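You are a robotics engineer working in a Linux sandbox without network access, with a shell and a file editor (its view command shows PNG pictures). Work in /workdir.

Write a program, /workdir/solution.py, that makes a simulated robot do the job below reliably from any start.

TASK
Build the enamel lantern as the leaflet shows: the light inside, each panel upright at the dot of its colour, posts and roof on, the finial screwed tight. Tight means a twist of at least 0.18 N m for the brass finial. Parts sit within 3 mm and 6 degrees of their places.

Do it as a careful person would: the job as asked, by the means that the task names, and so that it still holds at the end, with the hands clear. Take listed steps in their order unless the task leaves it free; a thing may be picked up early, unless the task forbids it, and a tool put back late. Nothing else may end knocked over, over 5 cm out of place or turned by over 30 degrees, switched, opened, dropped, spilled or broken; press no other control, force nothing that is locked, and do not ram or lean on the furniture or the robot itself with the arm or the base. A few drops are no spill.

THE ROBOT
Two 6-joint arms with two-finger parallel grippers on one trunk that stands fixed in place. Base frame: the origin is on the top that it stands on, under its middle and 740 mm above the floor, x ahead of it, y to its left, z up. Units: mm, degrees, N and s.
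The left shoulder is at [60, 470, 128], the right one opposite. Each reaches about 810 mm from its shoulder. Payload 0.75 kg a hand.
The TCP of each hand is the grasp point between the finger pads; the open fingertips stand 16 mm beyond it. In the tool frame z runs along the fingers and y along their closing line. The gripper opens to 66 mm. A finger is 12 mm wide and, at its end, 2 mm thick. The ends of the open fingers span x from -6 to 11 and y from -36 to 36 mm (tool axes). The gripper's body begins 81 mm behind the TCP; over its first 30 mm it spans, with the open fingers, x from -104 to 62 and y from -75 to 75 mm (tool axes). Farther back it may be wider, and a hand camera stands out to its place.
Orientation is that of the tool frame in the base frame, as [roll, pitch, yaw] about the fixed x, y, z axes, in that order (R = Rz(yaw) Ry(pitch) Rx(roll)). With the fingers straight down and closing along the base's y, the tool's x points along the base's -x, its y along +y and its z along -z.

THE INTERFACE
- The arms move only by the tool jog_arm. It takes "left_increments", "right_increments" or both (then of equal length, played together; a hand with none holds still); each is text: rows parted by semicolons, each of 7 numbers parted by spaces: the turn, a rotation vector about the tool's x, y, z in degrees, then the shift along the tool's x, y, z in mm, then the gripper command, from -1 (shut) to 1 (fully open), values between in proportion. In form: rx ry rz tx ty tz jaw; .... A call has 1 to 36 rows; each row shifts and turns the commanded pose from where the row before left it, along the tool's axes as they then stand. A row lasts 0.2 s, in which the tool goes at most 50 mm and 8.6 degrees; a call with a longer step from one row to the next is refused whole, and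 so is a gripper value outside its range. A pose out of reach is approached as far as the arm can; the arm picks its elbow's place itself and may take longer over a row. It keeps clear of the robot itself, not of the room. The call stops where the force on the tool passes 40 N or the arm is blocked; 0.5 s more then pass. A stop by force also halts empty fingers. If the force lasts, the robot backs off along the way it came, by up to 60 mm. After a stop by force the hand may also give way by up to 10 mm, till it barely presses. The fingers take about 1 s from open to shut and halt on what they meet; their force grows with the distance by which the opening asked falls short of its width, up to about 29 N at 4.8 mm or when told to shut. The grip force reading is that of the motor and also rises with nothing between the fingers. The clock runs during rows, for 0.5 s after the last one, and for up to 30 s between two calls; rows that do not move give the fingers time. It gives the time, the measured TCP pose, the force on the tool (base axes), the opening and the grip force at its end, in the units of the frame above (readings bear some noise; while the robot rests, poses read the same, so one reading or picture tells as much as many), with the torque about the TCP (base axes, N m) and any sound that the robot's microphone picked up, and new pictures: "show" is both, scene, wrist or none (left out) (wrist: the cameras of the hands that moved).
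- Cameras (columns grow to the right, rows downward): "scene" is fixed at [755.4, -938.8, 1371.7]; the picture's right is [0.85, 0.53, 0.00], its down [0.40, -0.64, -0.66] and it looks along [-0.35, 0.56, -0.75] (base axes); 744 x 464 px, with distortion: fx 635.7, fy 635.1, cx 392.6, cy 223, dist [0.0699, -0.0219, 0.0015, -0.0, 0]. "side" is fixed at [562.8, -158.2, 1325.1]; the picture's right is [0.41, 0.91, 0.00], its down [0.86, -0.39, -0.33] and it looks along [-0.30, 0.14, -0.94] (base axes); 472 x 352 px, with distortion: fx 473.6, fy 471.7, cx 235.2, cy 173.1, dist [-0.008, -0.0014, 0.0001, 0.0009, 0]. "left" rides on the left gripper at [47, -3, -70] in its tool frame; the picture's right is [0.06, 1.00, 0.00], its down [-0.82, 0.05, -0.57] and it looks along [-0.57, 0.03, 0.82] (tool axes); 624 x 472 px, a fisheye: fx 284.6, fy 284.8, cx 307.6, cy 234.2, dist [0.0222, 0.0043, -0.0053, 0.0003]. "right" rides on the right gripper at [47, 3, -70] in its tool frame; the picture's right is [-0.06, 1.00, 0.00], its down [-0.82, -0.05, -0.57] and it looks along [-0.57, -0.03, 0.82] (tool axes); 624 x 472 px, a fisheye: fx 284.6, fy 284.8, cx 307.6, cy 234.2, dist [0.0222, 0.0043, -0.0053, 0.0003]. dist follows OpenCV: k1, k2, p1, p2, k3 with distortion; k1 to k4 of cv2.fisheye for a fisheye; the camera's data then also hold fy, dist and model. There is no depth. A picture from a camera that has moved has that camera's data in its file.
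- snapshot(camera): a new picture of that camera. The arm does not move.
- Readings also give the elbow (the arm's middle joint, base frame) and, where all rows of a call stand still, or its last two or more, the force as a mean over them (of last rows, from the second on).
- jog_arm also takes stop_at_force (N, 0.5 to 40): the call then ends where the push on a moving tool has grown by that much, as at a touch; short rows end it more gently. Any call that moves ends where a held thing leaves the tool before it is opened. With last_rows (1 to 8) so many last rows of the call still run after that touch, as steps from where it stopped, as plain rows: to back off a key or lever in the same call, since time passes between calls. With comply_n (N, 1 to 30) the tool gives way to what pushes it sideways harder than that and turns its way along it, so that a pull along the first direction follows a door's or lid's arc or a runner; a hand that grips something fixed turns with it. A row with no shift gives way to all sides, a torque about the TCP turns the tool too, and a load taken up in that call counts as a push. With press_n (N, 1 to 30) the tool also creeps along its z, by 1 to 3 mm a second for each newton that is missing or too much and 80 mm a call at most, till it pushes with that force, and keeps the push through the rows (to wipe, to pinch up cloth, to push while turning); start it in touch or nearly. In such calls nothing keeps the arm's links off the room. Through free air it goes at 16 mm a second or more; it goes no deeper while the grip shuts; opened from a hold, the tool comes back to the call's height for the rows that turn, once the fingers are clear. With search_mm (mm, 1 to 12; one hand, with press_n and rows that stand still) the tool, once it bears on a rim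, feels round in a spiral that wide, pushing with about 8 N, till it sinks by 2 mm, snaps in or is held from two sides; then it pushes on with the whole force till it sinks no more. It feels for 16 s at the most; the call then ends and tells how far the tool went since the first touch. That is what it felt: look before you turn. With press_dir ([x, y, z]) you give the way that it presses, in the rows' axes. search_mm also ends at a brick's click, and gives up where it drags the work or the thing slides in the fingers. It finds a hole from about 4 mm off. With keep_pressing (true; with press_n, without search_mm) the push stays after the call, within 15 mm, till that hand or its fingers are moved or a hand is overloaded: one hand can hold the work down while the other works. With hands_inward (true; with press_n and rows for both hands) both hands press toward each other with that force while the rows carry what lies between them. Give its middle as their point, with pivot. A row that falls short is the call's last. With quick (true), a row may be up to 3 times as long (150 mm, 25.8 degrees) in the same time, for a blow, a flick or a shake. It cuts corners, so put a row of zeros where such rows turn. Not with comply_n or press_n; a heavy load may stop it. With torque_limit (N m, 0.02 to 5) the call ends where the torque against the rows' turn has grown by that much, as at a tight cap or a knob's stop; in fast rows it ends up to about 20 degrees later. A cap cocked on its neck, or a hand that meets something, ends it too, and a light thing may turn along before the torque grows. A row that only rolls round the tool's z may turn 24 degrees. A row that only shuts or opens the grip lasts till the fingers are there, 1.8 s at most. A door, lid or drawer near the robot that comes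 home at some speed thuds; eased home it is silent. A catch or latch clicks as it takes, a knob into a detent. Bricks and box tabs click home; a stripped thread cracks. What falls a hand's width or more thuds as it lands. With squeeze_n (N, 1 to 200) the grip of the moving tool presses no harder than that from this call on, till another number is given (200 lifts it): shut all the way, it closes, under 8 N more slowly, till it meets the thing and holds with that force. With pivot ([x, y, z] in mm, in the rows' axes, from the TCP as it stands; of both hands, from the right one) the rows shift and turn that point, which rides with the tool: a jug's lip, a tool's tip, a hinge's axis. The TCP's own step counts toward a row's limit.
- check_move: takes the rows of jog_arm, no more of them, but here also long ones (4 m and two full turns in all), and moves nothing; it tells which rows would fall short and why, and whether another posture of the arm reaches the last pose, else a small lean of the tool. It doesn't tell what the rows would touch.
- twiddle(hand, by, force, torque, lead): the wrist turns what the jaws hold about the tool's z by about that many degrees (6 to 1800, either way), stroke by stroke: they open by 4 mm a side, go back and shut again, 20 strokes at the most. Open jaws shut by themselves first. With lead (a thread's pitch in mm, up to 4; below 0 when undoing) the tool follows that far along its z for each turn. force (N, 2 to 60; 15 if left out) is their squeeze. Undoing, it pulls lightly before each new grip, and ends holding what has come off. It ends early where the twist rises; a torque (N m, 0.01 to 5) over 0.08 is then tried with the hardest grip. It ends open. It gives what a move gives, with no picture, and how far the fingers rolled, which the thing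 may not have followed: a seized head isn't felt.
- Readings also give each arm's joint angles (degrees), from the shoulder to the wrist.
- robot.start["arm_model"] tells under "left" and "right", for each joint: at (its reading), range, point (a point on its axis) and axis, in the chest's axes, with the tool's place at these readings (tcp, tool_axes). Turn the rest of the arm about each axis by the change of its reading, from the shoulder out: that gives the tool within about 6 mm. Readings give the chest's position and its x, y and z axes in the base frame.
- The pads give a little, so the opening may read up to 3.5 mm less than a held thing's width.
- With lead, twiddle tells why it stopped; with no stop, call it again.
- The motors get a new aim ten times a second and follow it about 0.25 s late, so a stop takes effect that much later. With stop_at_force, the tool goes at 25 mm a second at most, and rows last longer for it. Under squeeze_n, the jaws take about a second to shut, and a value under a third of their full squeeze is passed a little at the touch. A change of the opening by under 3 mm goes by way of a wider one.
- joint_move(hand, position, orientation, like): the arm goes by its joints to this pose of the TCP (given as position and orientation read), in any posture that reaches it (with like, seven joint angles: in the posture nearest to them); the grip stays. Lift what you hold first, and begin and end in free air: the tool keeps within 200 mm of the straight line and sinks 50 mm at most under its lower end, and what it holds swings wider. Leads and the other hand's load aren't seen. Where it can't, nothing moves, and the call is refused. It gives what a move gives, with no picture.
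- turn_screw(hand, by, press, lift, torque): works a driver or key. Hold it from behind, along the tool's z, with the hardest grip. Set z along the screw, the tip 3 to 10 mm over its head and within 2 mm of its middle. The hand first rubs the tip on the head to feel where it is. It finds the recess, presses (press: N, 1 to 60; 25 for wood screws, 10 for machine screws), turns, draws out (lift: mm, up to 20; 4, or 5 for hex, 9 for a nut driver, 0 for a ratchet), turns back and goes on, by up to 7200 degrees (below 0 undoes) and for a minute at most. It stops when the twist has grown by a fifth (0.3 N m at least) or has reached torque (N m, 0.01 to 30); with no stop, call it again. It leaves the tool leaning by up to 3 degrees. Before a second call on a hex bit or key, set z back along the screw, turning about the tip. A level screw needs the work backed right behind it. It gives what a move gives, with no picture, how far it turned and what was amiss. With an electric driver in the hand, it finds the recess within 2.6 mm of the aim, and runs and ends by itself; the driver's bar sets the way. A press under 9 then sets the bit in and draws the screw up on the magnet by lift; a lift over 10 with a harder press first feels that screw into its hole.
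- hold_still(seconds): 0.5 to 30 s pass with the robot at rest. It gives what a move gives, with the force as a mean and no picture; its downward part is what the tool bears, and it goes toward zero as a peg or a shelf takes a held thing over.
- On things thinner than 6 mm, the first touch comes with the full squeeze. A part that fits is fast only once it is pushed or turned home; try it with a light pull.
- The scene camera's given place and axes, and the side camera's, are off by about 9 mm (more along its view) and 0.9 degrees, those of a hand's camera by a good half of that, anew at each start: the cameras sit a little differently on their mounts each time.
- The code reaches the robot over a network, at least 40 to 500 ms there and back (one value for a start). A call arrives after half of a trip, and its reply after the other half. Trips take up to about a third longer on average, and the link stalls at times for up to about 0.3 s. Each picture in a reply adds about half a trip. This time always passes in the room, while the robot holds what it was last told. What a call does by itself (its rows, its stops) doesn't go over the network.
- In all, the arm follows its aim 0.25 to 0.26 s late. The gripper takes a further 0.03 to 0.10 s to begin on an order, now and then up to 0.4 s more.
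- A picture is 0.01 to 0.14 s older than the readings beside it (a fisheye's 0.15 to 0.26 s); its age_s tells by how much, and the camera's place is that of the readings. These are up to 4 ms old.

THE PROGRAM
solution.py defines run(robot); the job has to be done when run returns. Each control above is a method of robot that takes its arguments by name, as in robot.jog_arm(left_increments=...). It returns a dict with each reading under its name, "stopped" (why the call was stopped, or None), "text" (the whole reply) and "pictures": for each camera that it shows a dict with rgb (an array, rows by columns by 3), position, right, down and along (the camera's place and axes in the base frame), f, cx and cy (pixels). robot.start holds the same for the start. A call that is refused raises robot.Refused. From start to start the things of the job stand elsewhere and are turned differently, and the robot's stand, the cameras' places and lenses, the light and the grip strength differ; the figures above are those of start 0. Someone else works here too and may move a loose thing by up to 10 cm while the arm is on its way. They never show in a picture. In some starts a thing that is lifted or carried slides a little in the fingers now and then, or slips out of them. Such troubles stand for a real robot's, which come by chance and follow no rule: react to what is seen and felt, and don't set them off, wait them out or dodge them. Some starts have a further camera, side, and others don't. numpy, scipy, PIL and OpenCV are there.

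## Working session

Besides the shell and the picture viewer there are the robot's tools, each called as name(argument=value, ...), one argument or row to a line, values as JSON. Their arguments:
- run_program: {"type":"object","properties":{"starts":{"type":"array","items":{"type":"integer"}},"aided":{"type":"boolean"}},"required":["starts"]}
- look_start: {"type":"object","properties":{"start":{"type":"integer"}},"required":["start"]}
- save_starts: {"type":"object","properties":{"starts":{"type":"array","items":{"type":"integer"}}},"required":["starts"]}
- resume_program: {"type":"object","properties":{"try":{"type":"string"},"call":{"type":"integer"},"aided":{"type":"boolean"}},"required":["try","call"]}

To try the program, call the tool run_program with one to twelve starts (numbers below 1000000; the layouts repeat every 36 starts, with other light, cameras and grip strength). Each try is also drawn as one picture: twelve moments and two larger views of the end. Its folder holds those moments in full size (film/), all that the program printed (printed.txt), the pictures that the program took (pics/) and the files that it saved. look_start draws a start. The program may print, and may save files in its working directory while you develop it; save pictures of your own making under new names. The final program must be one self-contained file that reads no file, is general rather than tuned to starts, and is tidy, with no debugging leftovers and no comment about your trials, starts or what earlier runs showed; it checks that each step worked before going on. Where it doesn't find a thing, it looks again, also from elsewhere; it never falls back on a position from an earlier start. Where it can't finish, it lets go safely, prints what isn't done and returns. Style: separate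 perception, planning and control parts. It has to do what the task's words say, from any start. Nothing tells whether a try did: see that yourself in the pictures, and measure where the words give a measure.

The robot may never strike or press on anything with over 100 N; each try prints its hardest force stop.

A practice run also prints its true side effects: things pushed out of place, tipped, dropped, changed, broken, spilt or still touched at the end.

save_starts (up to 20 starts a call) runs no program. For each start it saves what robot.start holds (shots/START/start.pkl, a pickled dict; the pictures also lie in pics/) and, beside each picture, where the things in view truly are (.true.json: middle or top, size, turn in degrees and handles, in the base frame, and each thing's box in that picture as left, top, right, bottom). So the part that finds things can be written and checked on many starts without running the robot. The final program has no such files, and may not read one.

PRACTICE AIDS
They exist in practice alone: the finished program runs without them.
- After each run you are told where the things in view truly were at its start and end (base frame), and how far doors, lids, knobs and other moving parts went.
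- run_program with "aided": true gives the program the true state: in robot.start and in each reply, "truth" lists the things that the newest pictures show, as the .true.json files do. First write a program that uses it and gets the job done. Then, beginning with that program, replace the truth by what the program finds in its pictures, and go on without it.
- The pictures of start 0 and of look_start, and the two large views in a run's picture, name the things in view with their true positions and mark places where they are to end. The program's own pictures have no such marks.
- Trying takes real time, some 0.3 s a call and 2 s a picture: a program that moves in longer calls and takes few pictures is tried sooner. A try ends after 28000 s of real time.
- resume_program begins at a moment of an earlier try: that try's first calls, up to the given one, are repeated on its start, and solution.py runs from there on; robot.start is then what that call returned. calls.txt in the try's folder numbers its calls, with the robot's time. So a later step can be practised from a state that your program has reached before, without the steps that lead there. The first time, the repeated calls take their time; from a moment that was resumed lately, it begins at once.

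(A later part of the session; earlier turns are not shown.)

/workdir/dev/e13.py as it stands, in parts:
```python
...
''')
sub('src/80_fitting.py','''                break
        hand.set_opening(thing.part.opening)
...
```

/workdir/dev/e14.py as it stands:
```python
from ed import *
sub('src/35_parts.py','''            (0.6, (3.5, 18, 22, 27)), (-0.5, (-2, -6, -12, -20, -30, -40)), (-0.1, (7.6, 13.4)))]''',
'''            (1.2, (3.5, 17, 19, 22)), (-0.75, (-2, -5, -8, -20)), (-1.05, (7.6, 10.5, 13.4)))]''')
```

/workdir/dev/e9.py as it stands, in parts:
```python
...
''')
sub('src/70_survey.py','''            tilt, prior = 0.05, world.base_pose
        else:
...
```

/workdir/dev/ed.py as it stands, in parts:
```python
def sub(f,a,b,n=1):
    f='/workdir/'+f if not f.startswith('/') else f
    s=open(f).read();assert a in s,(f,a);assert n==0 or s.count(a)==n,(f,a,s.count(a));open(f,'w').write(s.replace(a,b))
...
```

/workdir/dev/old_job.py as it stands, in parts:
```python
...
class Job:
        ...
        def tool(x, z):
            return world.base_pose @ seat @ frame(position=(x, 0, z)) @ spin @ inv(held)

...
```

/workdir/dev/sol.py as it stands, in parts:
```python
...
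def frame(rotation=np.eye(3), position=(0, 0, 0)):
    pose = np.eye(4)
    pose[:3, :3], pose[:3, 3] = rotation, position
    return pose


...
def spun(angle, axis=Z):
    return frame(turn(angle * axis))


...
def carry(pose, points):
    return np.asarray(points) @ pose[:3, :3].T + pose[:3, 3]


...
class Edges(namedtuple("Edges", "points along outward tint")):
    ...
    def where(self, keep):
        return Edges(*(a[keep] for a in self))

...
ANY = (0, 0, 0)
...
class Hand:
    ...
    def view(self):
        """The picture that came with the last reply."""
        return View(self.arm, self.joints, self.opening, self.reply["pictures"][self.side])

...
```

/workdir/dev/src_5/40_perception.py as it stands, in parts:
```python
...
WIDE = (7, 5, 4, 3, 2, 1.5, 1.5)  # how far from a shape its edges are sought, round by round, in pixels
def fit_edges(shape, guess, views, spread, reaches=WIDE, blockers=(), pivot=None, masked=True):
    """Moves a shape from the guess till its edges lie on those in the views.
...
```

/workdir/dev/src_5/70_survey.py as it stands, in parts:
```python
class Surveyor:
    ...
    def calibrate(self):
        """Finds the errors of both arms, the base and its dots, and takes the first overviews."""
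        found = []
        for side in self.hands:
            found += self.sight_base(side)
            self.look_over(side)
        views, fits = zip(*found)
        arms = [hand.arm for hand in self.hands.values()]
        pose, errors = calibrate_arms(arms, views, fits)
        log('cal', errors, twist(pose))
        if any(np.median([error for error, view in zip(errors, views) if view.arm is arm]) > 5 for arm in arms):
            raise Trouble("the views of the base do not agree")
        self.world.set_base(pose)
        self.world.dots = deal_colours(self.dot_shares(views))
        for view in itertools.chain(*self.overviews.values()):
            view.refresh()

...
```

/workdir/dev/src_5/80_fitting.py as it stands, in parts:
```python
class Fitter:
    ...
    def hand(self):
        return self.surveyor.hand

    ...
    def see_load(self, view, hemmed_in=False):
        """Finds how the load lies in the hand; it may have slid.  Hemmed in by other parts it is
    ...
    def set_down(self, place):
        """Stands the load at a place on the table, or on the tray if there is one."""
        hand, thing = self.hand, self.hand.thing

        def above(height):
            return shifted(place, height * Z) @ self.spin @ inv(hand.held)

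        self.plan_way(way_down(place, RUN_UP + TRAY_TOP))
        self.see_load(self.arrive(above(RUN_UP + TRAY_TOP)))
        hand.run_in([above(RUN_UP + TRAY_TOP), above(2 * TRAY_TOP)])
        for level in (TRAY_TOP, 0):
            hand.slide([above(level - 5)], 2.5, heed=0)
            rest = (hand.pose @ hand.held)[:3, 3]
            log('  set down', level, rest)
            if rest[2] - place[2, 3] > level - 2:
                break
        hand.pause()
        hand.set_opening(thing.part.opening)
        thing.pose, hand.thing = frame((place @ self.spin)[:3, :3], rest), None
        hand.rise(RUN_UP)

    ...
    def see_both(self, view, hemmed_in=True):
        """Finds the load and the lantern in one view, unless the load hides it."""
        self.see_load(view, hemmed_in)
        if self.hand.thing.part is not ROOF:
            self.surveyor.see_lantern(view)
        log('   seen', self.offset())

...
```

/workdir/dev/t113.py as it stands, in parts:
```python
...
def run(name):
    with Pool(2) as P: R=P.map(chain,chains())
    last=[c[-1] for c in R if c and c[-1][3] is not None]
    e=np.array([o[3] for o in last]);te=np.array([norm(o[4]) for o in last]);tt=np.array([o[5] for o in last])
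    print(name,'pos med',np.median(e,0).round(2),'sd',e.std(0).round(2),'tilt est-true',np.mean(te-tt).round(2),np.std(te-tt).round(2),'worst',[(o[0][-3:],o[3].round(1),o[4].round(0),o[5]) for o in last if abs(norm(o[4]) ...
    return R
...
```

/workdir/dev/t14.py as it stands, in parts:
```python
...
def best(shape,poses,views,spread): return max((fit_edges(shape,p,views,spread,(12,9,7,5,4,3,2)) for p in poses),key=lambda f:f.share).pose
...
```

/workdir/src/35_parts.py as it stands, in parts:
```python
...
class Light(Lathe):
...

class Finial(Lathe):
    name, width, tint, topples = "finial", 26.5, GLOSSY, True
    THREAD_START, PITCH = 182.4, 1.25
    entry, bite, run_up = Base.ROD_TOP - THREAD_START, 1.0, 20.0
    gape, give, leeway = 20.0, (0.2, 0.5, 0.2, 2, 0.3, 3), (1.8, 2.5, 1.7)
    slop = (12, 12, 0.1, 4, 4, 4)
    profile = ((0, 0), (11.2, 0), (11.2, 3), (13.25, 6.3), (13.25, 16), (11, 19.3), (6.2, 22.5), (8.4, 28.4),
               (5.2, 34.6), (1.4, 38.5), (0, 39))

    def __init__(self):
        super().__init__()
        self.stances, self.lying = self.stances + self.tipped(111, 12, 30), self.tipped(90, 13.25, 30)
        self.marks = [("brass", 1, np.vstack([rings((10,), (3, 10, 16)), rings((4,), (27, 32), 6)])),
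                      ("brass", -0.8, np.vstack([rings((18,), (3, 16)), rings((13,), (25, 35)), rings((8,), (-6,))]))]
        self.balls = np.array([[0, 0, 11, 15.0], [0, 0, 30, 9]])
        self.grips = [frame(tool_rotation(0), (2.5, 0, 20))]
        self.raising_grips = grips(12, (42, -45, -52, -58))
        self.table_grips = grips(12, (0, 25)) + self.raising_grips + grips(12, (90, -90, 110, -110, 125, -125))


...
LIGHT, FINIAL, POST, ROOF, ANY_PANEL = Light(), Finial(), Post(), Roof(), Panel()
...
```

```bash
cd /workdir && cat src/40_perception.py
```

```text
# ----------------------------------------------------------------------------------------------
# Perception
# ----------------------------------------------------------------------------------------------

def sample(image, pixels):
    """The image's values at pixels given as an array of rows by columns by 2."""
    return cv2.remap(image, pixels.astype(np.float32), None, cv2.INTER_LINEAR, borderMode=cv2.BORDER_REPLICATE)


def hue_within(hue, low, high, soft):
    return ramp(abs(wrapped(hue - (low + high) / 2)), (high - low) / 2 + soft, (high - low) / 2)


# How much a pixel looks like each material, from its hue, saturation and value.
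COLOURS = {
    "brass": lambda h, s, v: hue_within(h, 30, 62, 8) * ramp(s, 0.3, 0.5) * ramp(v, 0.15, 0.3),
    "gleam": lambda h, s, v: ramp(v - cv2.GaussianBlur(v, (0, 0), 3), -0.02, 0.12),
    "grey": lambda h, s, v: np.maximum(ramp(s, 0.22, 0.12), ramp(v, 0.3, 0.2)),
    "red": lambda h, s, v: hue_within(h, -14, 12, 8) * ramp(s, 0.25, 0.45) * ramp(v, 0.1, 0.2),
    "lacquer": lambda h, s, v: hue_within(h, -14, 8, 14) * ramp(s, 0.3, 0.55) * ramp(v, 0.03, 0.08),
    "blue": lambda h, s, v: hue_within(h, 215, 260, 12) * ramp(s, 0.25, 0.45) * ramp(v, 0.05, 0.12),
    "teal": lambda h, s, v: hue_within(h, 158, 195, 10) * ramp(s, 0.35, 0.6) * ramp(v, 0.05, 0.12),
    "cream": lambda h, s, v: hue_within(h, 33, 65, 10) * ramp(s, 0.55, 0.42) * ramp(s, 0.03, 0.1) * ramp(v, 0.4, 0.55),
    "pale": lambda h, s, v: ramp(s, 0.5, 0.38) * ramp(v, 0.5, 0.68) * (1 - hue_within(h, 100, 180, 20) * ramp(s, 0.1, 0.2)),
    "yellow": lambda h, s, v: hue_within(h, 38, 62, 8) * ramp(s, 0.2, 0.4) * ramp(v, 0.12, 0.25),
    "enamel": lambda h, s, v: np.max([COLOURS[name](h, s, v) for name in ("brass", "blue", "teal")], 0),
}
ENAMELS = tuple(PANELS)
LEANS = sorted(np.arange(-8, 8.1, 0.25), key=abs)


class View:
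    """A hand camera's picture and where it was taken."""

    def __init__(self, arm, joints, opening, picture):
        self.arm, self.joints, self.opening = arm, joints, opening
        self.rgb = np.asarray(picture["rgb"], np.float32)
        self.focal = np.array([picture["f"], picture["fy"]])
        self.centre = np.array([picture["cx"], picture["cy"]])
        self.distortion = np.r_[np.asarray(picture["dist"])[::-1], 1]
        self.colours = {}
        self.refresh()

    def refresh(self):
        """Takes over the arm's present calibration."""
        self.tool = self.arm.pose(self.joints)
        self.camera = self.tool @ self.arm.mount
        self.eye = self.camera[:3, 3]
        blind = np.ones(self.rgb.shape[:2], np.uint8)
        cv2.circle(blind, tuple(map(int, self.centre)), int(1.14 * self.focal[0]), 0, -1)
        blind[[0, -1]] = blind[:, [0, -1]] = 1
        self.field = 1 - cv2.dilate(blind, np.ones((9, 9))).astype(np.float32)
        for outline in Fingers(self.opening).outlines():
            cv2.fillPoly(blind, [np.round(self.project(carry(self.tool, outline))).astype(np.int32)], 1)
        self.clear = 1 - cv2.dilate(blind, np.ones((9, 9))).astype(np.float32)

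    def project(self, points):
        seen = (points - self.eye) @ self.camera[:3, :3]
        radius = np.hypot(seen[..., 0], seen[..., 1]) + 1e-9
        angle = np.minimum(np.arctan2(radius, seen[..., 2]), 1.7)
        scale = angle * np.polyval(self.distortion, angle * angle) / radius
        return seen[..., :2] * scale[..., None] * self.focal + self.centre

    def shows(self, points, blockers=()):
        """Which points are in the picture and hidden neither by a finger nor by these solids."""
        pixels = self.project(points)[None]
        between = abs((points - self.tool[:3, 3]) @ self.tool[:3, 1]) < self.opening / 2 + 2
        shown = np.where(between, sample(self.field, pixels)[0], sample(self.clear, pixels)[0]) > 0.5
        for solid in blockers:
            shown &= ~solid.hides(self.eye, points)
        return shown

    def edges_of(self, shape, pose, blockers):
        edges = shape.edges(carry(inv(pose), self.eye))
        return edges.where(self.shows(carry(pose, edges.points), blockers)) if len(edges.points) else edges

    def colour(self, name):
        if name not in self.colours:
            smooth = cv2.GaussianBlur(self.rgb / 255, (0, 0), 0.7)
            hsv = cv2.split(cv2.cvtColor(smooth, cv2.COLOR_RGB2HSV))
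            self.colours[name] = COLOURS[name](*hsv).astype(np.float32)
        return self.colours[name]

    @cached_property
    def detail(self):
        """The picture's fine pattern, whatever the light."""
        shade = np.log(self.rgb + 20)
        return np.tanh(6 * (cv2.GaussianBlur(shade, (0, 0), 0.8) - cv2.GaussianBlur(shade, (0, 0), 3)))

    def normals(self, edges, pose):
        """The edges' pixels, and the outward normals there."""
        pixels = self.project(carry(pose, edges.points))
        along = unit(self.project(carry(pose, edges.points + 0.05 * edges.along)) - pixels)
        outward = self.project(carry(pose, edges.points + 0.05 * edges.outward)) - pixels
        normals = along[:, ::-1] * [-1, 1]
        return pixels, normals * np.where((normals * outward).sum(1) < 0, -1, 1)[:, None]

    def find_edges(self, edges, pixels, normals, reach):
        """Seeks an edge along each normal: how far off it lies in pixels, and its contrast."""
        step, span = 0.25, 3
        offsets = np.arange(-reach - 1, reach + 1.01, step)
        across = normals[:, None, ::-1] * [-1, 1]
        line = pixels[:, None] + offsets[:, None] * normals[:, None]
        profile = sum(cv2.remap(self.rgb, (line + k * across).astype(np.float32), None, cv2.INTER_CUBIC,
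                                borderMode=cv2.BORDER_REPLICATE) for k in (-1, 0, 1)) / 3
        drop = edges.drop((profile[:, :-2 * span] - profile[:, 2 * span:]).swapaxes(0, 1)).T
        offsets = offsets[span:-span]
        middle = drop[:, 1:-1]
        peaks = np.where((middle >= drop[:, :-2]) & (middle > drop[:, 2:]), middle, 0)
        best = (peaks * np.exp(-0.5 * (offsets[1:-1] / (0.8 * reach)) ** 2)).argmax(1)
        rows = np.arange(len(best))
        before, at, after = (drop[rows, best + k] for k in range(3))
        fine = np.clip(0.5 * (before - after) / np.minimum(before - 2 * at + after, -1e-6), -1, 1)
        return offsets[best + 1] + step * fine, peaks[rows, best]


class Fit(namedtuple("Fit", "pose sought share support information")):
    """sought: the number of edge samples in view; share: the part of them that were found where the
    pose puts them; support: their number, weighed by how sharp and how near they are; information:
    the inverse covariance of the pose's twist about the pivot."""

    @property
    def confirms(self):
        return self.share > 0.45 and self.support > 15

    @property
    def refutes(self):
        return self.share < 0.35 and self.sought > 60


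WIDE = (7, 5, 4, 3, 2, 1.5, 1.5)  # how far from a shape its edges are sought, round by round, in pixels


def fit_edges(shape, guess, views, spread, reaches=WIDE, blockers=(), pivot=None, masked=True):
    """Moves a shape from the guess till its edges lie on those in the views.

    The pose is expected to differ from the guess by a twist of about `spread`, in the frame `pivot`
    (else its own)."""
    pivot = guess if pivot is None else pivot
    inner, state = inv(pivot) @ guess, np.zeros(6)
    information = stiffness = np.diag(1 / np.square(spread))
    noise = 0.5 if len(views) == 1 else 1.0
    errors, sought = np.zeros(0), 0
    for step, reach in enumerate(reaches):
        pose = pivot @ motion(state) @ inner
        if step in (0, 3):
            shown = [view.edges_of(shape, pose, blockers) if masked else shape.edges(None) for view in views]
        matches, sought = [], sum(len(edges.points) for edges in shown)
        for view, edges in zip(views, shown):
            if len(edges.points):
                pixels, normals = view.normals(edges, pose)
                offsets, contrast = view.find_edges(edges, pixels, normals, reach)
                good = contrast > 9
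                matches.append((view, edges.points[good], (pixels + offsets[:, None] * normals)[good],
                                normals[good], ramp(contrast[good], 0, 35)))
        if not sum(len(match[1]) for match in matches):
            return Fit(pose, sought, 0.0, 0, stiffness)

        moved = np.array([pivot @ motion(state + nudge) @ inner for nudge in 0.01 * np.eye(7, 6, -1)])
        misses = np.hstack([((view.project(carry_each(moved, points)) - pixels) * normals).sum(2)
                            for view, points, pixels, normals, _ in matches])
        errors, slopes = misses[0], (misses[1:] - misses[0]).T / 0.01
        trust = np.concatenate([match[4] for match in matches])
        change = np.zeros(6)
        for scale in (0.6, 0.4, 0.3, 0.25, 0.25):
            weights = trust / (1 + ((errors + slopes @ change) / (2 * noise * scale * reach)) ** 2) / noise ** 2
            information = slopes.T @ (weights[:, None] * slopes) + stiffness
            change = -np.linalg.solve(information, slopes.T @ (weights * errors) + stiffness @ state)
        state, errors = state + change, errors + slopes @ change
    support = trust @ np.exp(-0.5 * (errors / noise) ** 2)
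    share = (abs(errors) < 1.5 * noise).sum() / sought
    return Fit(pivot @ motion(state) @ inner, sought, share, support, information)


def search(marks, views, stances, low, high, step=2.5, known=(), count=4, apart=10):
    """The best places for a shape's marks between two corners (x, y), as a list of poses.

    Each stance is a pose at x = y = 0.  The outlines of the known solids are left out of the pictures."""
    margin = int(max(norm(carry(stance, points)[:, :2], axis=1).max()
                     for stance in stances for _, _, points in marks) / step) + 2
    xs, ys = (np.arange(a - margin * step, b + (margin + 1) * step, step) for a, b in zip(low, high))
    cells = np.stack(np.meshgrid(xs, ys, [0.0], indexing="ij"), -1)[:, :, 0]
    size = len(xs) - 2 * margin, len(ys) - 2 * margin
    masks = [uncovered(view, known) for view in views]
    names = sorted({name for name, _, _ in marks})
    layers = {}

    def layer(level):
        if level not in layers:
            pixels = [view.project(cells + level * step * Z) for view in views]
            seen = [sample(mask, p) for mask, p in zip(masks, pixels)]
            total = np.maximum(sum(seen), min(2, len(views)))
            layers[level] = {name: sum(s * sample(view.colour(name), p)
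                                       for view, p, s in zip(views, pixels, seen)) / total for name in names}
        return layers[level]

    scores = np.zeros((len(stances), *size), np.float32)
    for score, stance in zip(scores, stances):
        for name, weight, points in marks:
            places = np.round(carry(stance, points) / step).astype(int) + [margin, margin, 0]
            score += weight / len(places) * sum(layer(k)[name][i:i + size[0], j:j + size[1]] for i, j, k in places)
    cells, found = cells[margin:-margin, margin:-margin], []
    while len(found) < count and scores.max() > 0:
        index, i, j = np.unravel_index(scores.argmax(), scores.shape)
        found.append(shifted(stances[index], cells[i, j]))
        near = norm(cells - cells[i, j], axis=2) < apart
        for score, stance in zip(scores, stances):
            if angle_between(stance[:3, 2], stances[index][:3, 2]) < 20:
                score[near] = 0
    return found


def marks_score(marks, poses, views, masks):
    """For each pose of a shape, how well the views show the colours that mark it."""
    scores = np.zeros(len(poses))
    for name, weight, points in marks:
        pixels = [view.project(carry_each(poses, points)) for view in views]
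        seen = [sample(mask, p) for mask, p in zip(masks, pixels)]
        shown = sum(s * sample(view.colour(name), p) for view, p, s in zip(views, pixels, seen))
        scores += weight * (shown / np.maximum(sum(seen), min(2, len(views)))).mean(1)
    return scores


def face_pixels(points, poses, view):
    """For each pose of a panel, where the view shows these points of its near face."""
    behind = ((view.eye - poses[:, :3, 3]) * poses[:, :3, 0]).sum(1) < 0
    return view.project(carry_each(np.where(behind[:, None, None], poses @ spun(180), poses), points))


def imprints(panel, poses, view):
    """For each pose, the fine pattern that the view shows on the panel's near face, as a unit vector."""
    return unit(sample(view.detail, face_pixels(panel.PATTERN, poses, view)).reshape(len(poses), -1))


def picture_score(panel, poses, view):
    """For each pose, how well the view correlates with the picture on the panel's near face."""
    opponents = np.array([[0.4, 1, 0.6], [0.4, -1, 0.6], [0.4, 0, -1.2]], np.float32)
    seen = sample(view.rgb, face_pixels(panel.FACE, poses, view)).reshape(-1, *panel.picture.shape)
    seen, painted, scores = seen @ opponents, panel.picture[None] @ opponents, 0
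    for axes in ((1, 2), 1):  # against the whole face's mean colour, and against each row's
        a, b = (values - values.mean(axes, keepdims=True) for values in (seen, painted))
        scores += 0.5 * (a * b).sum((1, 2, 3)) / np.sqrt((a * a).sum((1, 2, 3)) * (b * b).sum() + 1e3)
    return scores


def outline_score(shape, poses, view, blockers):
    """For each of some poses near the first, how much sharper the view is across the edges than along them."""
    edges = view.edges_of(shape, poses[0], blockers)
    if not len(edges.points):
        return np.zeros(len(poses))
    normals, pixels = view.normals(edges, poses[0])[1], view.project(carry_each(poses, edges.points))
    across, along = (sample(view.rgb, pixels - step) - sample(view.rgb, pixels + step)
                     for step in (normals, normals[:, ::-1] * [-1, 1]))
    drop = edges.drop(across) - 0.7 * norm(along, axis=2)
    return (drop / (abs(drop) + 25)).mean(1)


def shake(score, centre, width, rounds):
    """Shakes a twist, less and less, toward where it scores best: (score, twist)."""
    chance, scatter = np.random.default_rng(0), np.diag(np.square(width))
    for _ in range(rounds):
        trials = np.vstack([centre, chance.multivariate_normal(centre, scatter, 160)])
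        scores = score(trials)
        best = np.argsort(scores)[-16:]
        steps, centre = trials[best] - centre, trials[best].mean(0)
        scatter = 0.25 * scatter + 0.9 * np.cov(steps.T) + 0.1 * steps.T @ steps / len(steps)
    return scores[best].mean(), centre


def polish(shape, pose, views, spread, known=()):
    """Moves a pose to where the shape's marks score best: (score, pose)."""
    masks = [uncovered(view, known) for view in views]
    pivot, inner = pose @ frame(position=shape.middle), frame(position=-shape.middle)
    score, best = shake(lambda trials: marks_score(shape.marks, pivot @ motions(trials) @ inner, views, masks)
                        - 0.004 * ((trials / spread) ** 2).sum(1), np.zeros(6), spread, 10)
    return score, pivot @ motion(best) @ inner


# colours and outline tell, from 0 to about 1, how much what is seen there looks like the part.
Sighting = namedtuple("Sighting", "pose colours outline")


def track(part, guess, view, spread, pivot=None, blockers=(), imprint=None):
    """Finds a part in one view, where it has moved from the guess by a twist of about `spread` in the
    frame `pivot` (else about its middle).  A panel's imprint from a like view keeps edges that lie
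    behind it from being taken for its own."""
    spread = np.array(spread, float)
    pivot = guess @ frame(position=part.middle) if pivot is None else pivot
    inner, weight = inv(pivot) @ guess, 0.3 if part.picture is None else 1.0
    marks, foot = (shown_marks(marks, guess, view, blockers)
                   for marks in (part.marks, part.foot_marks(carry(inv(guess), view.eye))))

    def colours(poses):
        if part.picture is None:
            return marks_score(marks, poses, [view], [view.field])
        return picture_score(part, poses, view)

    def likeness(poses):
        if imprint is not None:
            return 0.5 * colours(poses) + 1.5 * imprints(part, poses, view) @ imprint
        return weight * colours(poses) + marks_score(foot, poses, [view], [view.field])

    def score(trials):
        poses = pivot @ motions(trials) @ inner
        return (likeness(poses) + 1.5 * outline_score(part, poses, view, blockers)
                - 0.05 * np.log1p(((5 * trials / (spread + 3)) ** 2).sum(1)) - 0.01 * ((trials / spread) ** 2).sum(1))

    trials = np.random.default_rng(0).normal(0, spread, (600, 6))
    scores, starts = likeness(pivot @ motions(trials) @ inner), [np.zeros(6)]
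    for _ in range(2):
        starts.append(trials[scores.argmax()])
        scores[norm((trials - starts[-1]) / (spread + 1), axis=1) < 0.8] = -1
    width = np.minimum(spread, 0.7 + spread / 5)
    rough = max((shake(score, start, width, 5) for start in starts), key=lambda found: found[0])[1]
    pose = pivot @ motion(shake(score, rough, width / 3, 3)[1]) @ inner
    if imprint is None:
        pose = fit_edges(part, pose, [view], np.minimum(spread, 0.7), (2, 1.5, 1.5), blockers, pivot).pose
    return Sighting(pose, colours(pose[None])[0], 1.5 * outline_score(part, pose[None], view, blockers)[0])


def uncovered(view, solids):
    """The part of a view that shows neither the fingers nor these solids."""
    mask = view.clear.copy()
    for solid in solids:
        hull = cv2.convexHull(np.round(view.project(solid.outline())).astype(np.int32))
        cv2.fillConvexPoly(mask, hull, 0)
        cv2.polylines(mask, [hull], True, 0, 3)
    return mask


def try_place(part, pose, views, known, slop):
    """Refines a place where a part may be: how well it then matches the views, and its pose."""
    score, rough = polish(part, pose, views, slop, known)
    if score < 0.4:
        return 0, pose
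    fit = fit_edges(part, rough, views, slop, (9, 6, 4, 3, 2, 1.5), known, rough @ frame(position=part.middle))
    sound = fit.share > 0.35 and angle_between(fit.pose[:3, 2], rough[:3, 2]) < 35
    return score + fit.share if sound else 0, fit.pose


def is_apart(part, pose, solids):
    return all(solid.distance(carry(pose, part.middle)) > 5 for solid in solids)


def find_parts(part, count, views, stances, low, high, known):
    """The poses of up to so many parts that the known solids do not account for."""
    found, before = [], -1
    while before < len(found) < count:
        before = len(found)
        for pose in search(part.marks, views, stances, low, high, 3.0, known, count + 5, 0.7 * part.width):
            if len(found) < count and is_apart(part, pose, known):
                slop = part.slop if pose[2, 2] > 0.99 else loose_slop(part)
                match, pose = try_place(part, pose, views, known, slop)
                if match > 1:
                    found.append(pose)
                    known = known + [solid.moved(pose) for solid in part.solids]
    return found


def loose_slop(part):
    return np.maximum(part.slop, (8, 8, 0, 4, 4, 4))


def tumble(part, pose, views, known):
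    """The best fit of a round part about the middle of this pose, with its axis tried in many directions."""
    middle = frame(position=part.middle)

    def fits(guesses, reaches):
        return sorted((fit_edges(part, guess, views, part.slop, reaches, known, guess @ middle) for guess in guesses),
                      key=lambda fit: -fit.support)

    tilts = np.degrees(np.arccos(np.linspace(1, -0.43, 60)))
    rough = fits([frame(turn(137.5 * k * Z) @ turn(tilt * Y), carry(pose, part.middle)) @ inv(middle)
                  for k, tilt in enumerate(tilts)], (8, 6, 4, 3))
    return fits([fit.pose for fit in rough[:6]], (6, 4, 3, 2, 1.5, 1.5))[0]


def find_stance(part, near, span, views, known):
    """The pose of a part that may lie any way round, within a span of a point; None if the views show none."""
    poses = search(part.marks, views, part.rests(fallen=True), near[:2] - span, near[:2] + span, known=known, count=12)
    poses = [pose for pose in poses if is_apart(part, pose, known)]
    match, pose = max((try_place(part, pose, views, known, loose_slop(part)) for pose in poses),
                      key=lambda tried: tried[0], default=(0, None))
    if match >= 1 and part.topples:
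        fit = tumble(part, pose, views, known)
        log('  tumble', fit.share, fit.support)
        match, pose = 2 * fit.share, fit.pose
    if match < 1:
        return None
    middle = frame(position=part.middle)
    if part.picture is not None:
        both = np.array([pose, pose @ middle @ spun(180, X) @ inv(middle)])
        pose = both[sum(picture_score(part, both, view) for view in views).argmax()]
    if pose[2, 2] > 0 and norm(pose[:2, 2]) * part.height < 5:
        return levelled(pose @ middle) @ inv(middle)
    return pose


def find_pushed(shape, pose, view, riders, known):
    """The pose of the base or the roof, which may have been pushed along the table with the parts
    that ride on it, each given with its pose on the shape; None if the view does not show it."""
    def fit_at(guess):
        blockers = known + [solid.moved(guess @ seat) for part, seat in riders for solid in part.solids]
        return fit_edges(shape, guess, [view], [0.4, 0.4, 3, 4, 4, 2], (5, 4, 3, 3, 2, 1.5, 1.5), blockers)

    place = pose[:3, 3] * [1, 1, 0]
    stances = [shifted(pose @ spun(yaw), -place) for yaw in range(-28, 30, 4)]
    marks = shape.marks + [(name, weight / 4, carry(seat, points)) for part, seat in riders if part is POST
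                           for name, weight, points in part.marks]
    guesses = [pose, *search(marks, [view], stances, place[:2] - 120, place[:2] + 120, 2.0, known, count=8)]
    fit = max(map(fit_at, guesses), key=lambda fit: fit.share * fit.support)
    return fit.pose if fit.share > 0.56 and fit.support > 40 else None


def plain_spots(views, known):
    """Points on the table round which the views show one even surface."""
    spots = grid(range(60, 331, 30), range(-390, 391, 30), [0])
    discs = spots[:, None] + rings((8, 16, 24), (TRAY_TOP / 2,), 16)
    unevenness = []
    for view in views:
        pixels = view.project(discs)
        seen = np.log(sample(cv2.GaussianBlur(view.rgb, (0, 0), 1.5), pixels) + 20)
        shown = sample(uncovered(view, known), pixels).min(1) > 0.5
        unevenness.append(np.where(shown, np.ptp(seen, axis=1).max(1), np.inf))
    return spots[np.sort(unevenness, axis=0)[1] < 0.22]


def colour_shares(points, facing, views, blockers):
    """How much these points on a flat face, with this normal, look like each of the enamel's colours."""
    total, weight = np.zeros(len(ENAMELS)), 1e-6
    for view in views:
        shown = view.shows(points, blockers) * ramp(abs(unit(view.eye - points) @ facing), 0.15, 0.6)
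        total += [shown @ sample(view.colour(name), view.project(points)[None])[0] for name in ENAMELS]
        weight += shown.sum()
    return total / weight


def deal_colours(shares):
    """Names the colour of each row of shares so that no colour comes more than twice."""
    rows, columns = linear_sum_assignment(np.repeat(shares, 2, axis=1), maximize=True)
    return [ENAMELS[column // 2] for column in columns]


def squared(part, held):
    """A part's pose in the tool frame as the shut fingers leave it: centred and flat on the pads."""
    pads = carry(inv(held), PAD)
    across = held[:3, 1] if isinstance(part, Panel) else unit(Y - held[1, 2] * held[:3, 2])
    across = across * np.sign(across[1])
    rotation = turn(unit(np.cross(across, Y)) * angle_between(across, Y)) @ held[:3, :3]
    position = PAD - rotation @ pads
    return frame(rotation, position * [1, 0, 1])


def shown_marks(marks, pose, view, blockers):
    """Those marks of a part at this pose that the view shows."""
    marks = [(name, weight, points[view.shows(carry(pose, points), blockers)]) for name, weight, points in marks]
    return [mark for mark in marks if len(mark[2])]


def presence(part, pose, view, blockers):
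    """How much the view shows of a part's own colour at this pose, and how much of it is in view."""
    name, _, points = part.marks[0]
    points = carry(pose, points)
    shown = view.shows(points, blockers)
    return np.array([shown @ sample(view.colour(name), view.project(points)[None])[0], shown.sum()]) / len(points)


def lean_scores(panel, pose, view, blockers):
    """For each of LEANS, how well the view shows the panel leaning by that much in its slot."""
    hinge = frame(position=panel.entry / 2 * Z)
    poses = np.array([pose @ hinge @ spun(lean, Y) @ inv(hinge) for lean in LEANS])
    shown = view.shows(carry(pose, panel.enamel), blockers).mean()
    return ramp(shown, 0.1, 0.5) * (0.5 * picture_score(panel, poses, view)
                                    + 1.5 * outline_score(panel, poses, view, blockers))


def roof_shift(view, base_pose, seat, blockers):
    """The twist by which the roof is off its seat, in a list that is empty unless the view shows roof and base."""
    base = fit_edges(BASE, base_pose, [view], [0.2, 0.2, 2, 1, 1, 2], WIDE[2:], blockers)
    roof = fit_edges(ROOF, base_pose @ seat, [view], [0.5, 0.5, 3, 1, 1, 2], WIDE[1:])
    return [twist(inv(base.pose @ seat) @ roof.pose)] if base.confirms and roof.confirms else []


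def sight_mount(view):
    """The camera's place on the hand, as the outline of the fingers in this view tells it."""
    fingers = Fingers(view.opening)
    edges = fingers.edges(None)
    shade = cv2.GaussianBlur(np.log(view.rgb.mean(2) + 15), (0, 0), 1.5)
    normals = view.normals(edges, view.tool)[1]
    offset = np.zeros(3)
    for step, steps in ((2.0, (7, 7, 13)), (0.6, (3, 3, 4))):
        lattice = np.array(list(itertools.product(*(range(-n, n + 1) for n in steps))))
        trials = offset + step * lattice @ view.arm.mount[:3, :3].T
        pixels = view.project(carry(view.tool, edges.points + trials[:, None]))
        rise = sample(shade, pixels + 2 * normals) - sample(shade, pixels - 2 * normals)
        offset = trials[np.clip(rise, -1, 1).mean(1).argmax()]
    pivot = shifted(view.camera, view.tool[:3, :3] @ offset)
    found = fit_edges(fingers, view.tool @ frame(position=offset), [view], [0.3] * 3 + [3] * 3,
                      pivot=pivot, masked=False)
    return found._replace(pose=inv(found.pose) @ view.camera)


def calibrate_mount(arm, views):
    """Sets the camera's place on the hand from the views that show the fingers well; tells if any does."""
    fits = [sight_mount(view) for view in views]
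    good = [twist(inv(arm.mount) @ fit.pose) for fit in fits if fit.share > 0.6]
    if good:
        arm.mount = arm.mount @ motion(np.median(good, 0))
        for view in views:
            view.refresh()
    return bool(good)


def calibrate_arms(arms, views, fits):
    """Sets the arms' errors so that all views show one base standing on the table.

    Returns that base's pose and how far each view is from it, in standard deviations."""
    mounts = [arm.mount for arm in arms]
    base = levelled(fits[0].pose)
    base[2, 3] = 0
    for floor in (0.7, 0.09, 0.09):
        seen = [inv(view.camera) @ nearest_turn(fit.pose, base, 60) for view, fit in zip(views, fits)]
        noise = np.diag(np.square([floor, floor, 0.06, 0.3, 0.3, 0.35]))
        whitening = [inv(np.linalg.cholesky(inv(fit.information) + noise)) for fit in fits]
        base, errors = adjust_arms(arms, mounts, base, list(zip(views, seen, whitening)))
        for view in views:
            view.refresh()
        fits = [fit_edges(Base(), base, [view], [1, 1, 1, 3, 3, 3]) for view in views]
    return base, errors


def adjust_arms(arms, mounts, base, sightings):
    """The least-squares step of calibrate_arms."""
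    spread = np.array([1.5, 0.7, 0.5, 2.5, 1.2, 4, 4, 4, 3, 0.15, 0.15, 0.15, 0.5, 0.5, 0.8])

    def apply(values):
        for arm, mount, own in zip(arms, mounts, values[3:].reshape(len(arms), -1) * spread):
            arm.offsets, arm.shift, arm.mount = own[:6], own[6:9], mount @ motion(own[9:])
        return base @ motion([0, 0, *values[:3], 0])

    def misses(values):
        moved = apply(values)
        return np.array([whitening @ twist(inv(view.arm.pose(view.joints) @ view.arm.mount @ pose) @ moved)
                         for view, pose, whitening in sightings])

    values = np.zeros(3 + len(arms) * len(spread))
    for loss in ("linear", "soft_l1", "cauchy"):
        values = least_squares(lambda v: np.r_[misses(v).ravel(), v[3:]], values, loss=loss, f_scale=2.5,
                               max_nfev=8).x
    errors = norm(misses(values), axis=1)
    return apply(values), errors


def spot_base(view, around, span):
    """Seeks the bare base within a span of a point, with an arm not yet calibrated: a fit, or None."""
    base = Base(with_rod=False)
    stances = [shifted(spun(yaw), z * Z) for yaw in range(0, 60, 4) for z in (-15, 0, 15)]
    for pose in search(base.marks, [view], stances, around[:2] - span, around[:2] + span, 2.0, count=5):
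        pose = polish(base, pose, [view], [4, 4, 2, 3, 3, 6])[1]
        fit = fit_edges(base, pose, [view], [4, 4, 4, 10, 10, 10], (4, 3, 3, 2, 2, 1.5, 1.5))
        if fit.share > 0.7 and fit.support > 110:
            return fit
    return None


def nearest_turn(pose, to, period):
    """The pose, turned about its z axis by whole periods to lie as near as can be to another."""
    apart = bearing((inv(pose) @ to)[:3, 0])
    return pose @ spun(apart - wrapped(apart, period))
```

```bash
cd /workdir && cat src/60_control.py src/20_robot.py
```

```text
# ----------------------------------------------------------------------------------------------
# Control
# ----------------------------------------------------------------------------------------------

# How far each joint trails its command because of friction.
PLAY = np.array([0.4, 0.8, 0.45, 0.25, 0.3, 0.4])
SWING = np.array([0.6, 0.5, 0.5, 0.6, 0.6, 0.8])  # how far each swings out to take up that play
MOST_SAG = 25.0  # a hand that ends farther from its aim has met something


class Hand:
    """Drives one arm through lists of joint readings, making up for the joints' friction."""

    def __init__(self, robot, side):
        self.robot, self.side = robot, side
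        self.arm = Arm(side, robot.start)
        self.read(robot.start)
        self.aim = self.joints  # the readings that the present command should lead to
        self.slack = np.zeros(6)  # which way each joint trails, from -1 to 1
        self.asked_opening = FULL_OPENING
        self.thing, self.held = None, None  # what is in the fingers, and its pose in the tool frame
        self.imprint = None  # how a panel looked there when it was first seen

    def read(self, reply):
        self.reply = reply
        self.joints = self.arm.drawn_joints(self.arm.read_pose(reply))
        self.opening = reply[self.side + "_opening"]

    @property
    def pose(self):
        return self.arm.pose(self.joints)

    @property
    def wrist(self):
        """The last joint's angle, counted about the tool's z axis."""
        return self.arm.sign * self.aim[5]

    @property
    def twisting(self):
        """The torque with which the motor turns the tool about its z axis."""
        return -self.pose[:3, 2] @ self.reply[self.side + "_ft_torque"]

    @property
    def loaded(self):
        """Whether the opening is that of the thing which should be in the fingers."""
        return self.thing is not None and abs(self.opening - self.thing.part.width + 1) < 4

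    def router(self, world):
        if self.thing is None:
            return Router(self.arm, world.obstacles(), self.asked_opening)
        return carrier(self.arm, world, self.thing, self.held)

    def view(self):
        """The picture that came with the last reply."""
        return View(self.arm, self.joints, self.opening, self.reply["pictures"][self.side])

    def rows(self, path):
        rows, before = [], self.arm.drawn_pose(self.aim + PLAY * self.slack)
        for joints in path:
            self.slack = np.clip(self.slack + (joints - self.aim) / 0.08, -1, 1)
            self.aim = joints
            pose = self.arm.drawn_pose(joints + PLAY * self.slack)
            rows.append(np.r_[twist(inv(before) @ pose), self.asked_opening / FULL_OPENING * 2 - 1])
            before = pose
        return np.array(rows)

    def play(self, path, heed=1.0, look=False, **options):
        """Goes through the readings, one a row.  Later moves make up for the share `heed` of the miss
        at the end: all of it after a long move, half after a repeated one, none after a touch."""
        aim, slack = self.aim, self.slack
        rows = self.rows([*path, *[path[-1]] * 5] if look else path)
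        if norm(rows[:, :3], axis=1).max() > 8.5 or norm(rows[:, 3:6], axis=1).max() > 49:
            options["quick"] = True
        for first in range(0, len(rows), 36):
            if look and first + 36 >= len(rows):
                options["show"] = "wrist"
            text = ";".join(" ".join(f"{value:.4f}" for value in row) for row in rows[first:first + 36])
            try:
                self.read(self.robot.jog_arm(**{self.side + "_increments": text}, **options))
            except self.robot.Refused as refusal:
                self.aim, self.slack = self.joints if first else aim, slack
                raise Trouble(f"the {self.side} arm does not move: {refusal}") from refusal
            if self.reply["stopped"]:
                self.aim, self.slack = self.joints, np.zeros(6)
                raise Stop(f"the {self.side} arm {self.reply['stopped']}")
        if heed and norm((self.arm.pose(self.aim) - self.pose)[:3, 3]) > MOST_SAG:
            raise Stop(f"the {self.side} arm is held back")
        self.aim = self.aim + heed * (self.joints - self.aim)
        return self.view() if look else None

    def paced(self, leg, speed=1.0):
        """Rows along a leg that begin and end gently."""
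        leg = np.array(leg)
        length = sum(rows_needed(self.arm, a, b) for a, b in zip(leg, leg[1:])) / speed
        count = int(np.ceil(length + min(2, 2 * np.sqrt(length))))
        pace = np.minimum(np.minimum(np.arange(count) + 1, count - np.arange(count)), 3)
        at = np.cumsum(pace) / pace.sum() * (len(leg) - 1)
        return list(np.array([np.interp(at, np.arange(len(leg)), column) for column in leg.T]).T)

    def travel(self, router, goal, speed=1.0, look=False):
        legs = router.any_route(self.joints, goal)
        if legs is None:
            raise Trouble(f"there is no free way for the {self.side} arm")
        return self.play([joints for leg in legs for joints in self.paced(leg, speed)], look=look)

    def reach(self, pose):
        joints = self.arm.joints(pose, spare=-4)
        if joints is None:
            raise Trouble(f"the {self.side} arm does not reach that far")
        return joints

    def line(self, start, poses, pitch):
        """Rows from these readings straight through the poses, about pitch apart."""
        path = [start]
        for pose in poses:
            step = twist(inv(self.arm.pose(path[-1])) @ pose)
            leg = straight(self.arm, path[-1], pose, int(max(norm(step[3:]), 3 * norm(step[:3])) / pitch) + 1)
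            if leg is None:
                raise Trouble(f"the {self.side} arm does not reach that far")
            path += leg[1:]
        return path[1:]

    def slide(self, poses, pitch, **options):
        return self.play(self.line(self.aim, poses, pitch), **options)

    def run_in(self, poses, back=(), **options):
        """Goes by way of `back` to the first pose, swings out a little and comes slowly through the
        rest.  Each joint so arrives from one side, and friction acts the same on every try."""
        first = self.reach(poses[0])
        ahead = self.line(first, poses[1:], 2.5)
        way = np.where(ahead[len(ahead) // 2] - first < -0.1, -1, 1)
        swing = [first - part * SWING * way for part in (0.5, 1, 1, 0.67, 0.33, 0)]
        return self.play(self.line(self.aim, [*back, poses[0]], 7) + swing + ahead, **options)

    def arrive(self, router, pose):
        """Travels to a pose and comes the last of the way slowly from above; returns the view there."""
        goal = self.reach(pose)
        above = self.arm.joints(shifted(pose, 10 * Z), spare=-3)
        if above is None or router.clearance(above) < min(router.clearance(goal), 4):
            return self.travel(router, goal, look=True)
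        self.travel(router, above)
        return self.run_in([self.arm.pose(above), pose], look=True)

    def rise(self, height, **options):
        """Goes straight up by that much, or as far as the arm reaches."""
        start = self.pose
        while height > 3 and self.arm.joints(shifted(start, height * Z), spare=-3) is None:
            height -= 3
        return self.slide([shifted(start, height * Z)], 5, **options)

    def sink(self, depth, pitch):
        """Lowers the command by that much, whether the hand can follow or not."""
        self.slide([shifted(self.arm.pose(self.aim), -depth * Z)], pitch, heed=0)

    def roll(self, angle, pace, about=np.zeros(3), advance=0.0, **options):
        """Turns the hand about a line along its fingers through a point in the tool frame."""
        start = self.arm.pose(self.aim) @ frame(position=about)
        path = [self.reach(start @ spun(part * angle) @ frame(position=part * advance * Z - about))
                for part in np.linspace(0, 1, int(abs(angle) / pace) + 2)[1:]]
        self.play(path, heed=0, **options)

    def spread(self):
        """Lets empty fingers open fully with the next move, which clears the camera's view."""
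        if self.thing is None:
            self.asked_opening = FULL_OPENING

    def pause(self):
        """Lets the arm come to rest."""
        self.play([self.aim] * 5, heed=0)

    def set_opening(self, opening):
        self.asked_opening = min(opening, FULL_OPENING)
        self.play([self.aim], heed=0)
# ----------------------------------------------------------------------------------------------
# Model of the robot
# ----------------------------------------------------------------------------------------------

UPPER_ARM = np.array([60.0, 0.0, 300.0])
FOREARM = 300.0
WRIST_TO_TCP = 199.5
FULL_OPENING = 66.0
PAD = np.array([4.5, 0.0, 12.0])  # where the fingers bear on a thing, in the tool frame

# The part of the joints' ranges that is used: off their stops, the stretched arm and the straight wrist.
JOINT_LOW = np.array([-120, -80, 30, -115, 20, -168])
JOINT_HIGH = np.array([120, 66, 165, 115, 121, 168])

# One finger's corners in the tool frame; y counts outward from its pad.
FINGER = {"heel": (-23.28, 6.12, -45.05), "far tip": (-0.99, -0.13, 15.87),
          "near tip": (10.1, -0.05, 15.98), "nail": (9.35, 3.6, 12.47), "back": (18.05, 22.96, -31.24),
          "window 1": (9.99, 6.93, -43.3), "window 2": (6.21, 5.23, -24.27),
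          "window 3": (-2.96, 7.63, -55.55), "window 4": (8.02, 7.43, -55.57)}


def tool_rotation(yaw, lean=0.0, roll=0.0):
    """Fingers down, the camera looking toward the yaw; leaning tips the fingers back toward it."""
    return turn(yaw * Z) @ np.diag([-1.0, 1.0, -1.0]) @ turn(lean * Y) @ turn(roll * X)


class Arm:
    """An arm's kinematics, with the errors of its readings and of its camera's mount."""

    def __init__(self, side, start):
        self.side = side
        self.sign = 1 if side == "right" else -1
        self.shoulder = np.array([60.0, -470.0 * self.sign, 128.0])
        self.offsets = np.zeros(6)
        self.shift = np.zeros(3)
        self.rest = self.joints(frame(tool_rotation(60 * self.sign), (300, -430 * self.sign, 260)))
        picture = start["pictures"][side]
        axes = Rotation.from_matrix(np.c_[picture["right"], picture["down"], picture["along"]])
        self.mount = inv(self.read_pose(start)) @ frame(axes.as_matrix(), picture["position"])

    def read_pose(self, reply):
        rotation = Rotation.from_euler("xyz", reply[self.side + "_orientation"], degrees=True)
        return frame(rotation.as_matrix(), reply[self.side + "_position"])

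    def links(self, joints):
        """The upper arm's corner, the elbow, the wrist and the tool's pose, by the drawing."""
        upper = turn(self.sign * joints[0] * Z) @ turn(joints[1] * Y)
        lower = upper @ turn(joints[2] * Y)
        tool = (lower @ turn(self.sign * joints[3] * Z) @ turn(joints[4] * Y)
                @ turn(self.sign * joints[5] * Z))
        elbow = self.shoulder + upper @ UPPER_ARM
        wrist = elbow + FOREARM * lower[:, 2]
        return self.shoulder + UPPER_ARM[2] * upper[:, 2], elbow, wrist, frame(tool, wrist + WRIST_TO_TCP * tool[:, 2])

    def drawn_pose(self, joints):
        return self.links(joints)[-1]

    def drawn_joints(self, pose):
        """The inverse of drawn_pose; beyond reach the arm comes out stretched."""
        wrist = pose[:3, 3] - WRIST_TO_TCP * pose[:3, 2] - self.shoulder
        upper = norm(UPPER_ARM)
        kink = np.arctan2(UPPER_ARM[0], UPPER_ARM[2])
        bend = np.arccos(np.clip((wrist @ wrist - upper ** 2 - FOREARM ** 2) / (2 * upper * FOREARM), -1, 1))
        rise = (np.arctan2(norm(wrist[:2]), wrist[2]) - kink
                - np.arctan2(FOREARM * np.sin(bend), upper + FOREARM * np.cos(bend)))
        swing, rise, bend = bearing(wrist), np.degrees(rise), np.degrees(bend + kink)
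        rest = (turn(swing * Z) @ turn((rise + bend) * Y)).T @ pose[:3, :3]
        return np.array([self.sign * swing, rise, bend, self.sign * bearing(rest[:, 2]),
                         np.degrees(np.arccos(np.clip(rest[2, 2], -1, 1))),
                         self.sign * bearing((-rest[2, 0], rest[2, 1]))])

    def pose(self, joints):
        """Where the tool truly is at these readings."""
        return shifted(self.drawn_pose(joints + self.offsets), self.shift)

    def joints(self, pose, spare=0.0):
        """The readings at which the tool truly has this pose; None where that is out of range."""
        joints = self.drawn_joints(shifted(pose, -self.shift)) - self.offsets
        joints[5] = wrapped(joints[5])
        if np.all(joints >= JOINT_LOW + spare) and np.all(joints <= JOINT_HIGH - spare):
            return joints
        return None

    def stretched_joints(self, pose, spare):
        """The same, with the fingers tipped away from the shoulder as little as it takes to get there."""
        axis = unit(np.cross(pose[:3, 3] - self.shoulder, Z))
        for angle in range(0, 31, 2):
            joints = self.joints(frame(turn(angle * axis) @ pose[:3, :3], pose[:3, 3]), spare)
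            if joints is not None:
                return joints
        return None


def ball_row(a, b, count):
    """Balls (x, y, z, radius) evenly from a to b."""
    return np.linspace(a, b, count)


def finger_balls(opening):
    one = np.vstack([ball_row((0.2, 1.1, 14.8, 1.2), (-21, 10, -45, 4), 14),
                     ball_row((8.9, 1.1, 14.8, 1.2), (15, 10, -45, 4), 14),
                     ball_row((1, 2.5, 11, 1.5), (-14, 19, -32, 4), 8),
                     ball_row((8.2, 2.5, 11, 1.5), (14.5, 19, -32, 4), 8),
                     ball_row((-14, 20, -48, 14), (14, 20, -48, 14), 3),
                     ball_row((-14, 20, -68, 14), (14, 20, -68, 14), 3)]) + [0, opening / 2, 0, 0]
    return np.vstack([one, one * [1, -1, 1, 1]])


BODY_BALLS = np.vstack([
    *(ball_row((x, -66, -87, 10), (x, 66, -87, 10), 11) for x in (-8, 8)),  # the fingers' rail
    ball_row((51, 0, -82, 11), (20, 0, -86, 6), 4),  # the camera
    *(ball_row((-32, y, -95, 10), (-32, y, -125, 10), 3) for y in (-14, 14)),  # the motor
    *(ball_row((-103, y, -103, 9), (-70, y, -121, 11), 4) for y in (-14, 0, 14)),  # the box on its bracket
    *(ball_row((-112, y, -115, 9), (-45, y, -128, 9), 5) for y in (-14, 14)),
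    ball_row((-5, 0, -125, 34), (-5, 0, -WRIST_TO_TCP, 42), 4)]) + [0, 0, 0, 3]

TABLE = Solid.box((-440, -650, -100), (375, 650, 0))
FIXTURES = [Solid.cylinder(24, 0, 900), Solid.cylinder(52, 0, 95),  # the trunk and its foot
            *(Solid.cylinder(70, 0, 190, (60, y)) for y in (-470, 470)),  # the shoulders
            *(Solid.cylinder(112, 0, 22, (60, y)) for y in (-470, 470)),  # their feet
            Solid.box((-440, -230, 0), (-100, 230, 320)),  # the leaflet
            Solid.box((-500, 640, 0), (900, 700, 900)), Solid.box((-500, -900, 0), (-300, 700, 900))]  # walls
```

```bash
cd /workdir/dev && cat > e15.py <<'EOF'
from ed import *
sub('src/35_parts.py','''class Finial(Lathe):''','''class HangingLight(Light):
    """The light in the fingers, where anything may lie behind its lower rim."""
    bands = Light.bands[:2]

    def edges(self, eye):
        edges = super().edges(eye)
        rim = (edges.points[:, 2] < 0.1) & (norm(edges.points[:, :2], axis=1) > 19)
        return edges._replace(tint=np.where(rim[:, None], ANY, edges.tint))


class Finial(Lathe):''')
sub('src/40_perception.py','''def uncovered(view, solids):''','''def light_slant(pose, view):
    """The pose of the light in the fingers, given one that is right about its top, which shows best."""
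    shape, top = HangingLight(), frame(view.tool[:3, :3], carry(pose, LIGHT.height * Z))
    fits = [fit_edges(shape, top @ spun(slant, Y) @ inv(top) @ pose, [view], (1, 3, 1, 2, 1, 2), WIDE[2:], pivot=top)
            for slant in range(-18, 19, 3)]
    return max(fits, key=lambda fit: fit.support).pose


def uncovered(view, solids):''')
sub('src/80_fitting.py','''        self.see_load(view, hemmed_in)
        if self.hand.thing.part is not ROOF:
''','''        hand, thing = self.hand, self.hand.thing
        self.see_load(view, hemmed_in)
        if thing.part is LIGHT:
            thing.pose = light_slant(thing.pose, view)
            hand.held = inv(view.tool) @ thing.pose
        if thing.part is not ROOF:
''')
sub('src/70_survey.py','if view.arm is arm]) > 5','if view.arm is arm]) > 8')
EOF
python3 e15.py && cd .. && python3 build.py && cd dev && cat > t115.py <<'EOF'
import t113
from t113 import *
base_see=t113.see
def see2(v,held):
    s=base_see(v,held);return s._replace(pose=light_slant(s.pose,v))
if __name__=='__main__':
    run('old');t113.see=see2;run('new')
EOF
time python3 t115.py; cat nv.py | head -60
```

```text
2573 lines
old pos med [-1.29  0.03 -0.14] sd [1.1  0.51 0.76] tilt est-true -2.0 2.52 worst [('t77', array([-5.2,  1. , -1.3]), array([-0., -0.]), 13), ('t91', array([-2.2, -0.6,  0.6]), array([ 0., -0.]), 4), ('125', array([-2.8, -0.5,  1.4]), array([9., 0.]), 3), ('131', array([-1.7, -1. ,  1.4]), array([ 0., -0.]), 4), ('137', array([-2.2, -0. ,  0.2]), array([0., 1.]), 4), ('138', array([-1.7, -0.8,  1.1]), array([0., 0.]), 4), ('142', array([-1.1, -1.3,  0.2]), array([0., 0.]), 4), ('149', array([-1.8,  0.6, -0.2]), array([ 0., -0.]), 5), ('151', array([-2.7,  0.7, -0.3]), array([-1., -0.]), 9)]
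new pos med [-0.12  0.03  0.76] sd [0.67 0.41 0.6 ] tilt est-true 0.1 0.84 worst []
from ld import *
import sys,os
SH={p.name:p for p in(BASE,LIGHT,FINIAL,POST,ANY_PANEL,ROOF,*PANELS.values())}
def notes(r,i):
    f=rundir(r)+f'/v/{i}.note';return [(SH[n],p) for n,p in pickle.load(open(f,'rb'))] if os.path.exists(f) else []
def one(r,i,mode='',size=440):
    v=load(r,[i],final=False)[0][i];N=notes(r,i)
    pts=[(E(s,p,v),(0,255,255) if s is BASE else (255,0,255)) for s,p in N] if 'n' not in mode else []
    if 'f' in mode or not N: return draw(v,pts,s=size/472,r=12)
    s,p=N[0];u=v.project(carry(p,s.solids[0].moved(np.eye(4)).outline()));lo,hi=u.min(0),u.max(0);h=max((hi-lo).max()*.58,45)
    if 'b' in mode: lo=hi=v.project(p[:3,3]);h=45
    c=(lo+hi)/2;return draw(v,pts,(c[0]-h,c[1]-h,2*h,2*h),size/(2*h),r=16)
if __name__=='__main__':
    r=sys.argv[1];ims=[];size=440;cols=4
    for a in sys.argv[2:]:
        if a.startswith('s='): size=int(a[2:]);continue
        if a.startswith('c='): cols=int(a[2:]);continue
        if '_' in a: r=a;continue
        ims.append(one(r,int(a.rstrip('fnb')),a.lstrip('0123456789'),size))
    show(ims,min(cols,len(ims)))
real	1m7.947s
user	2m5.823s
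sys	0m3.479s
```

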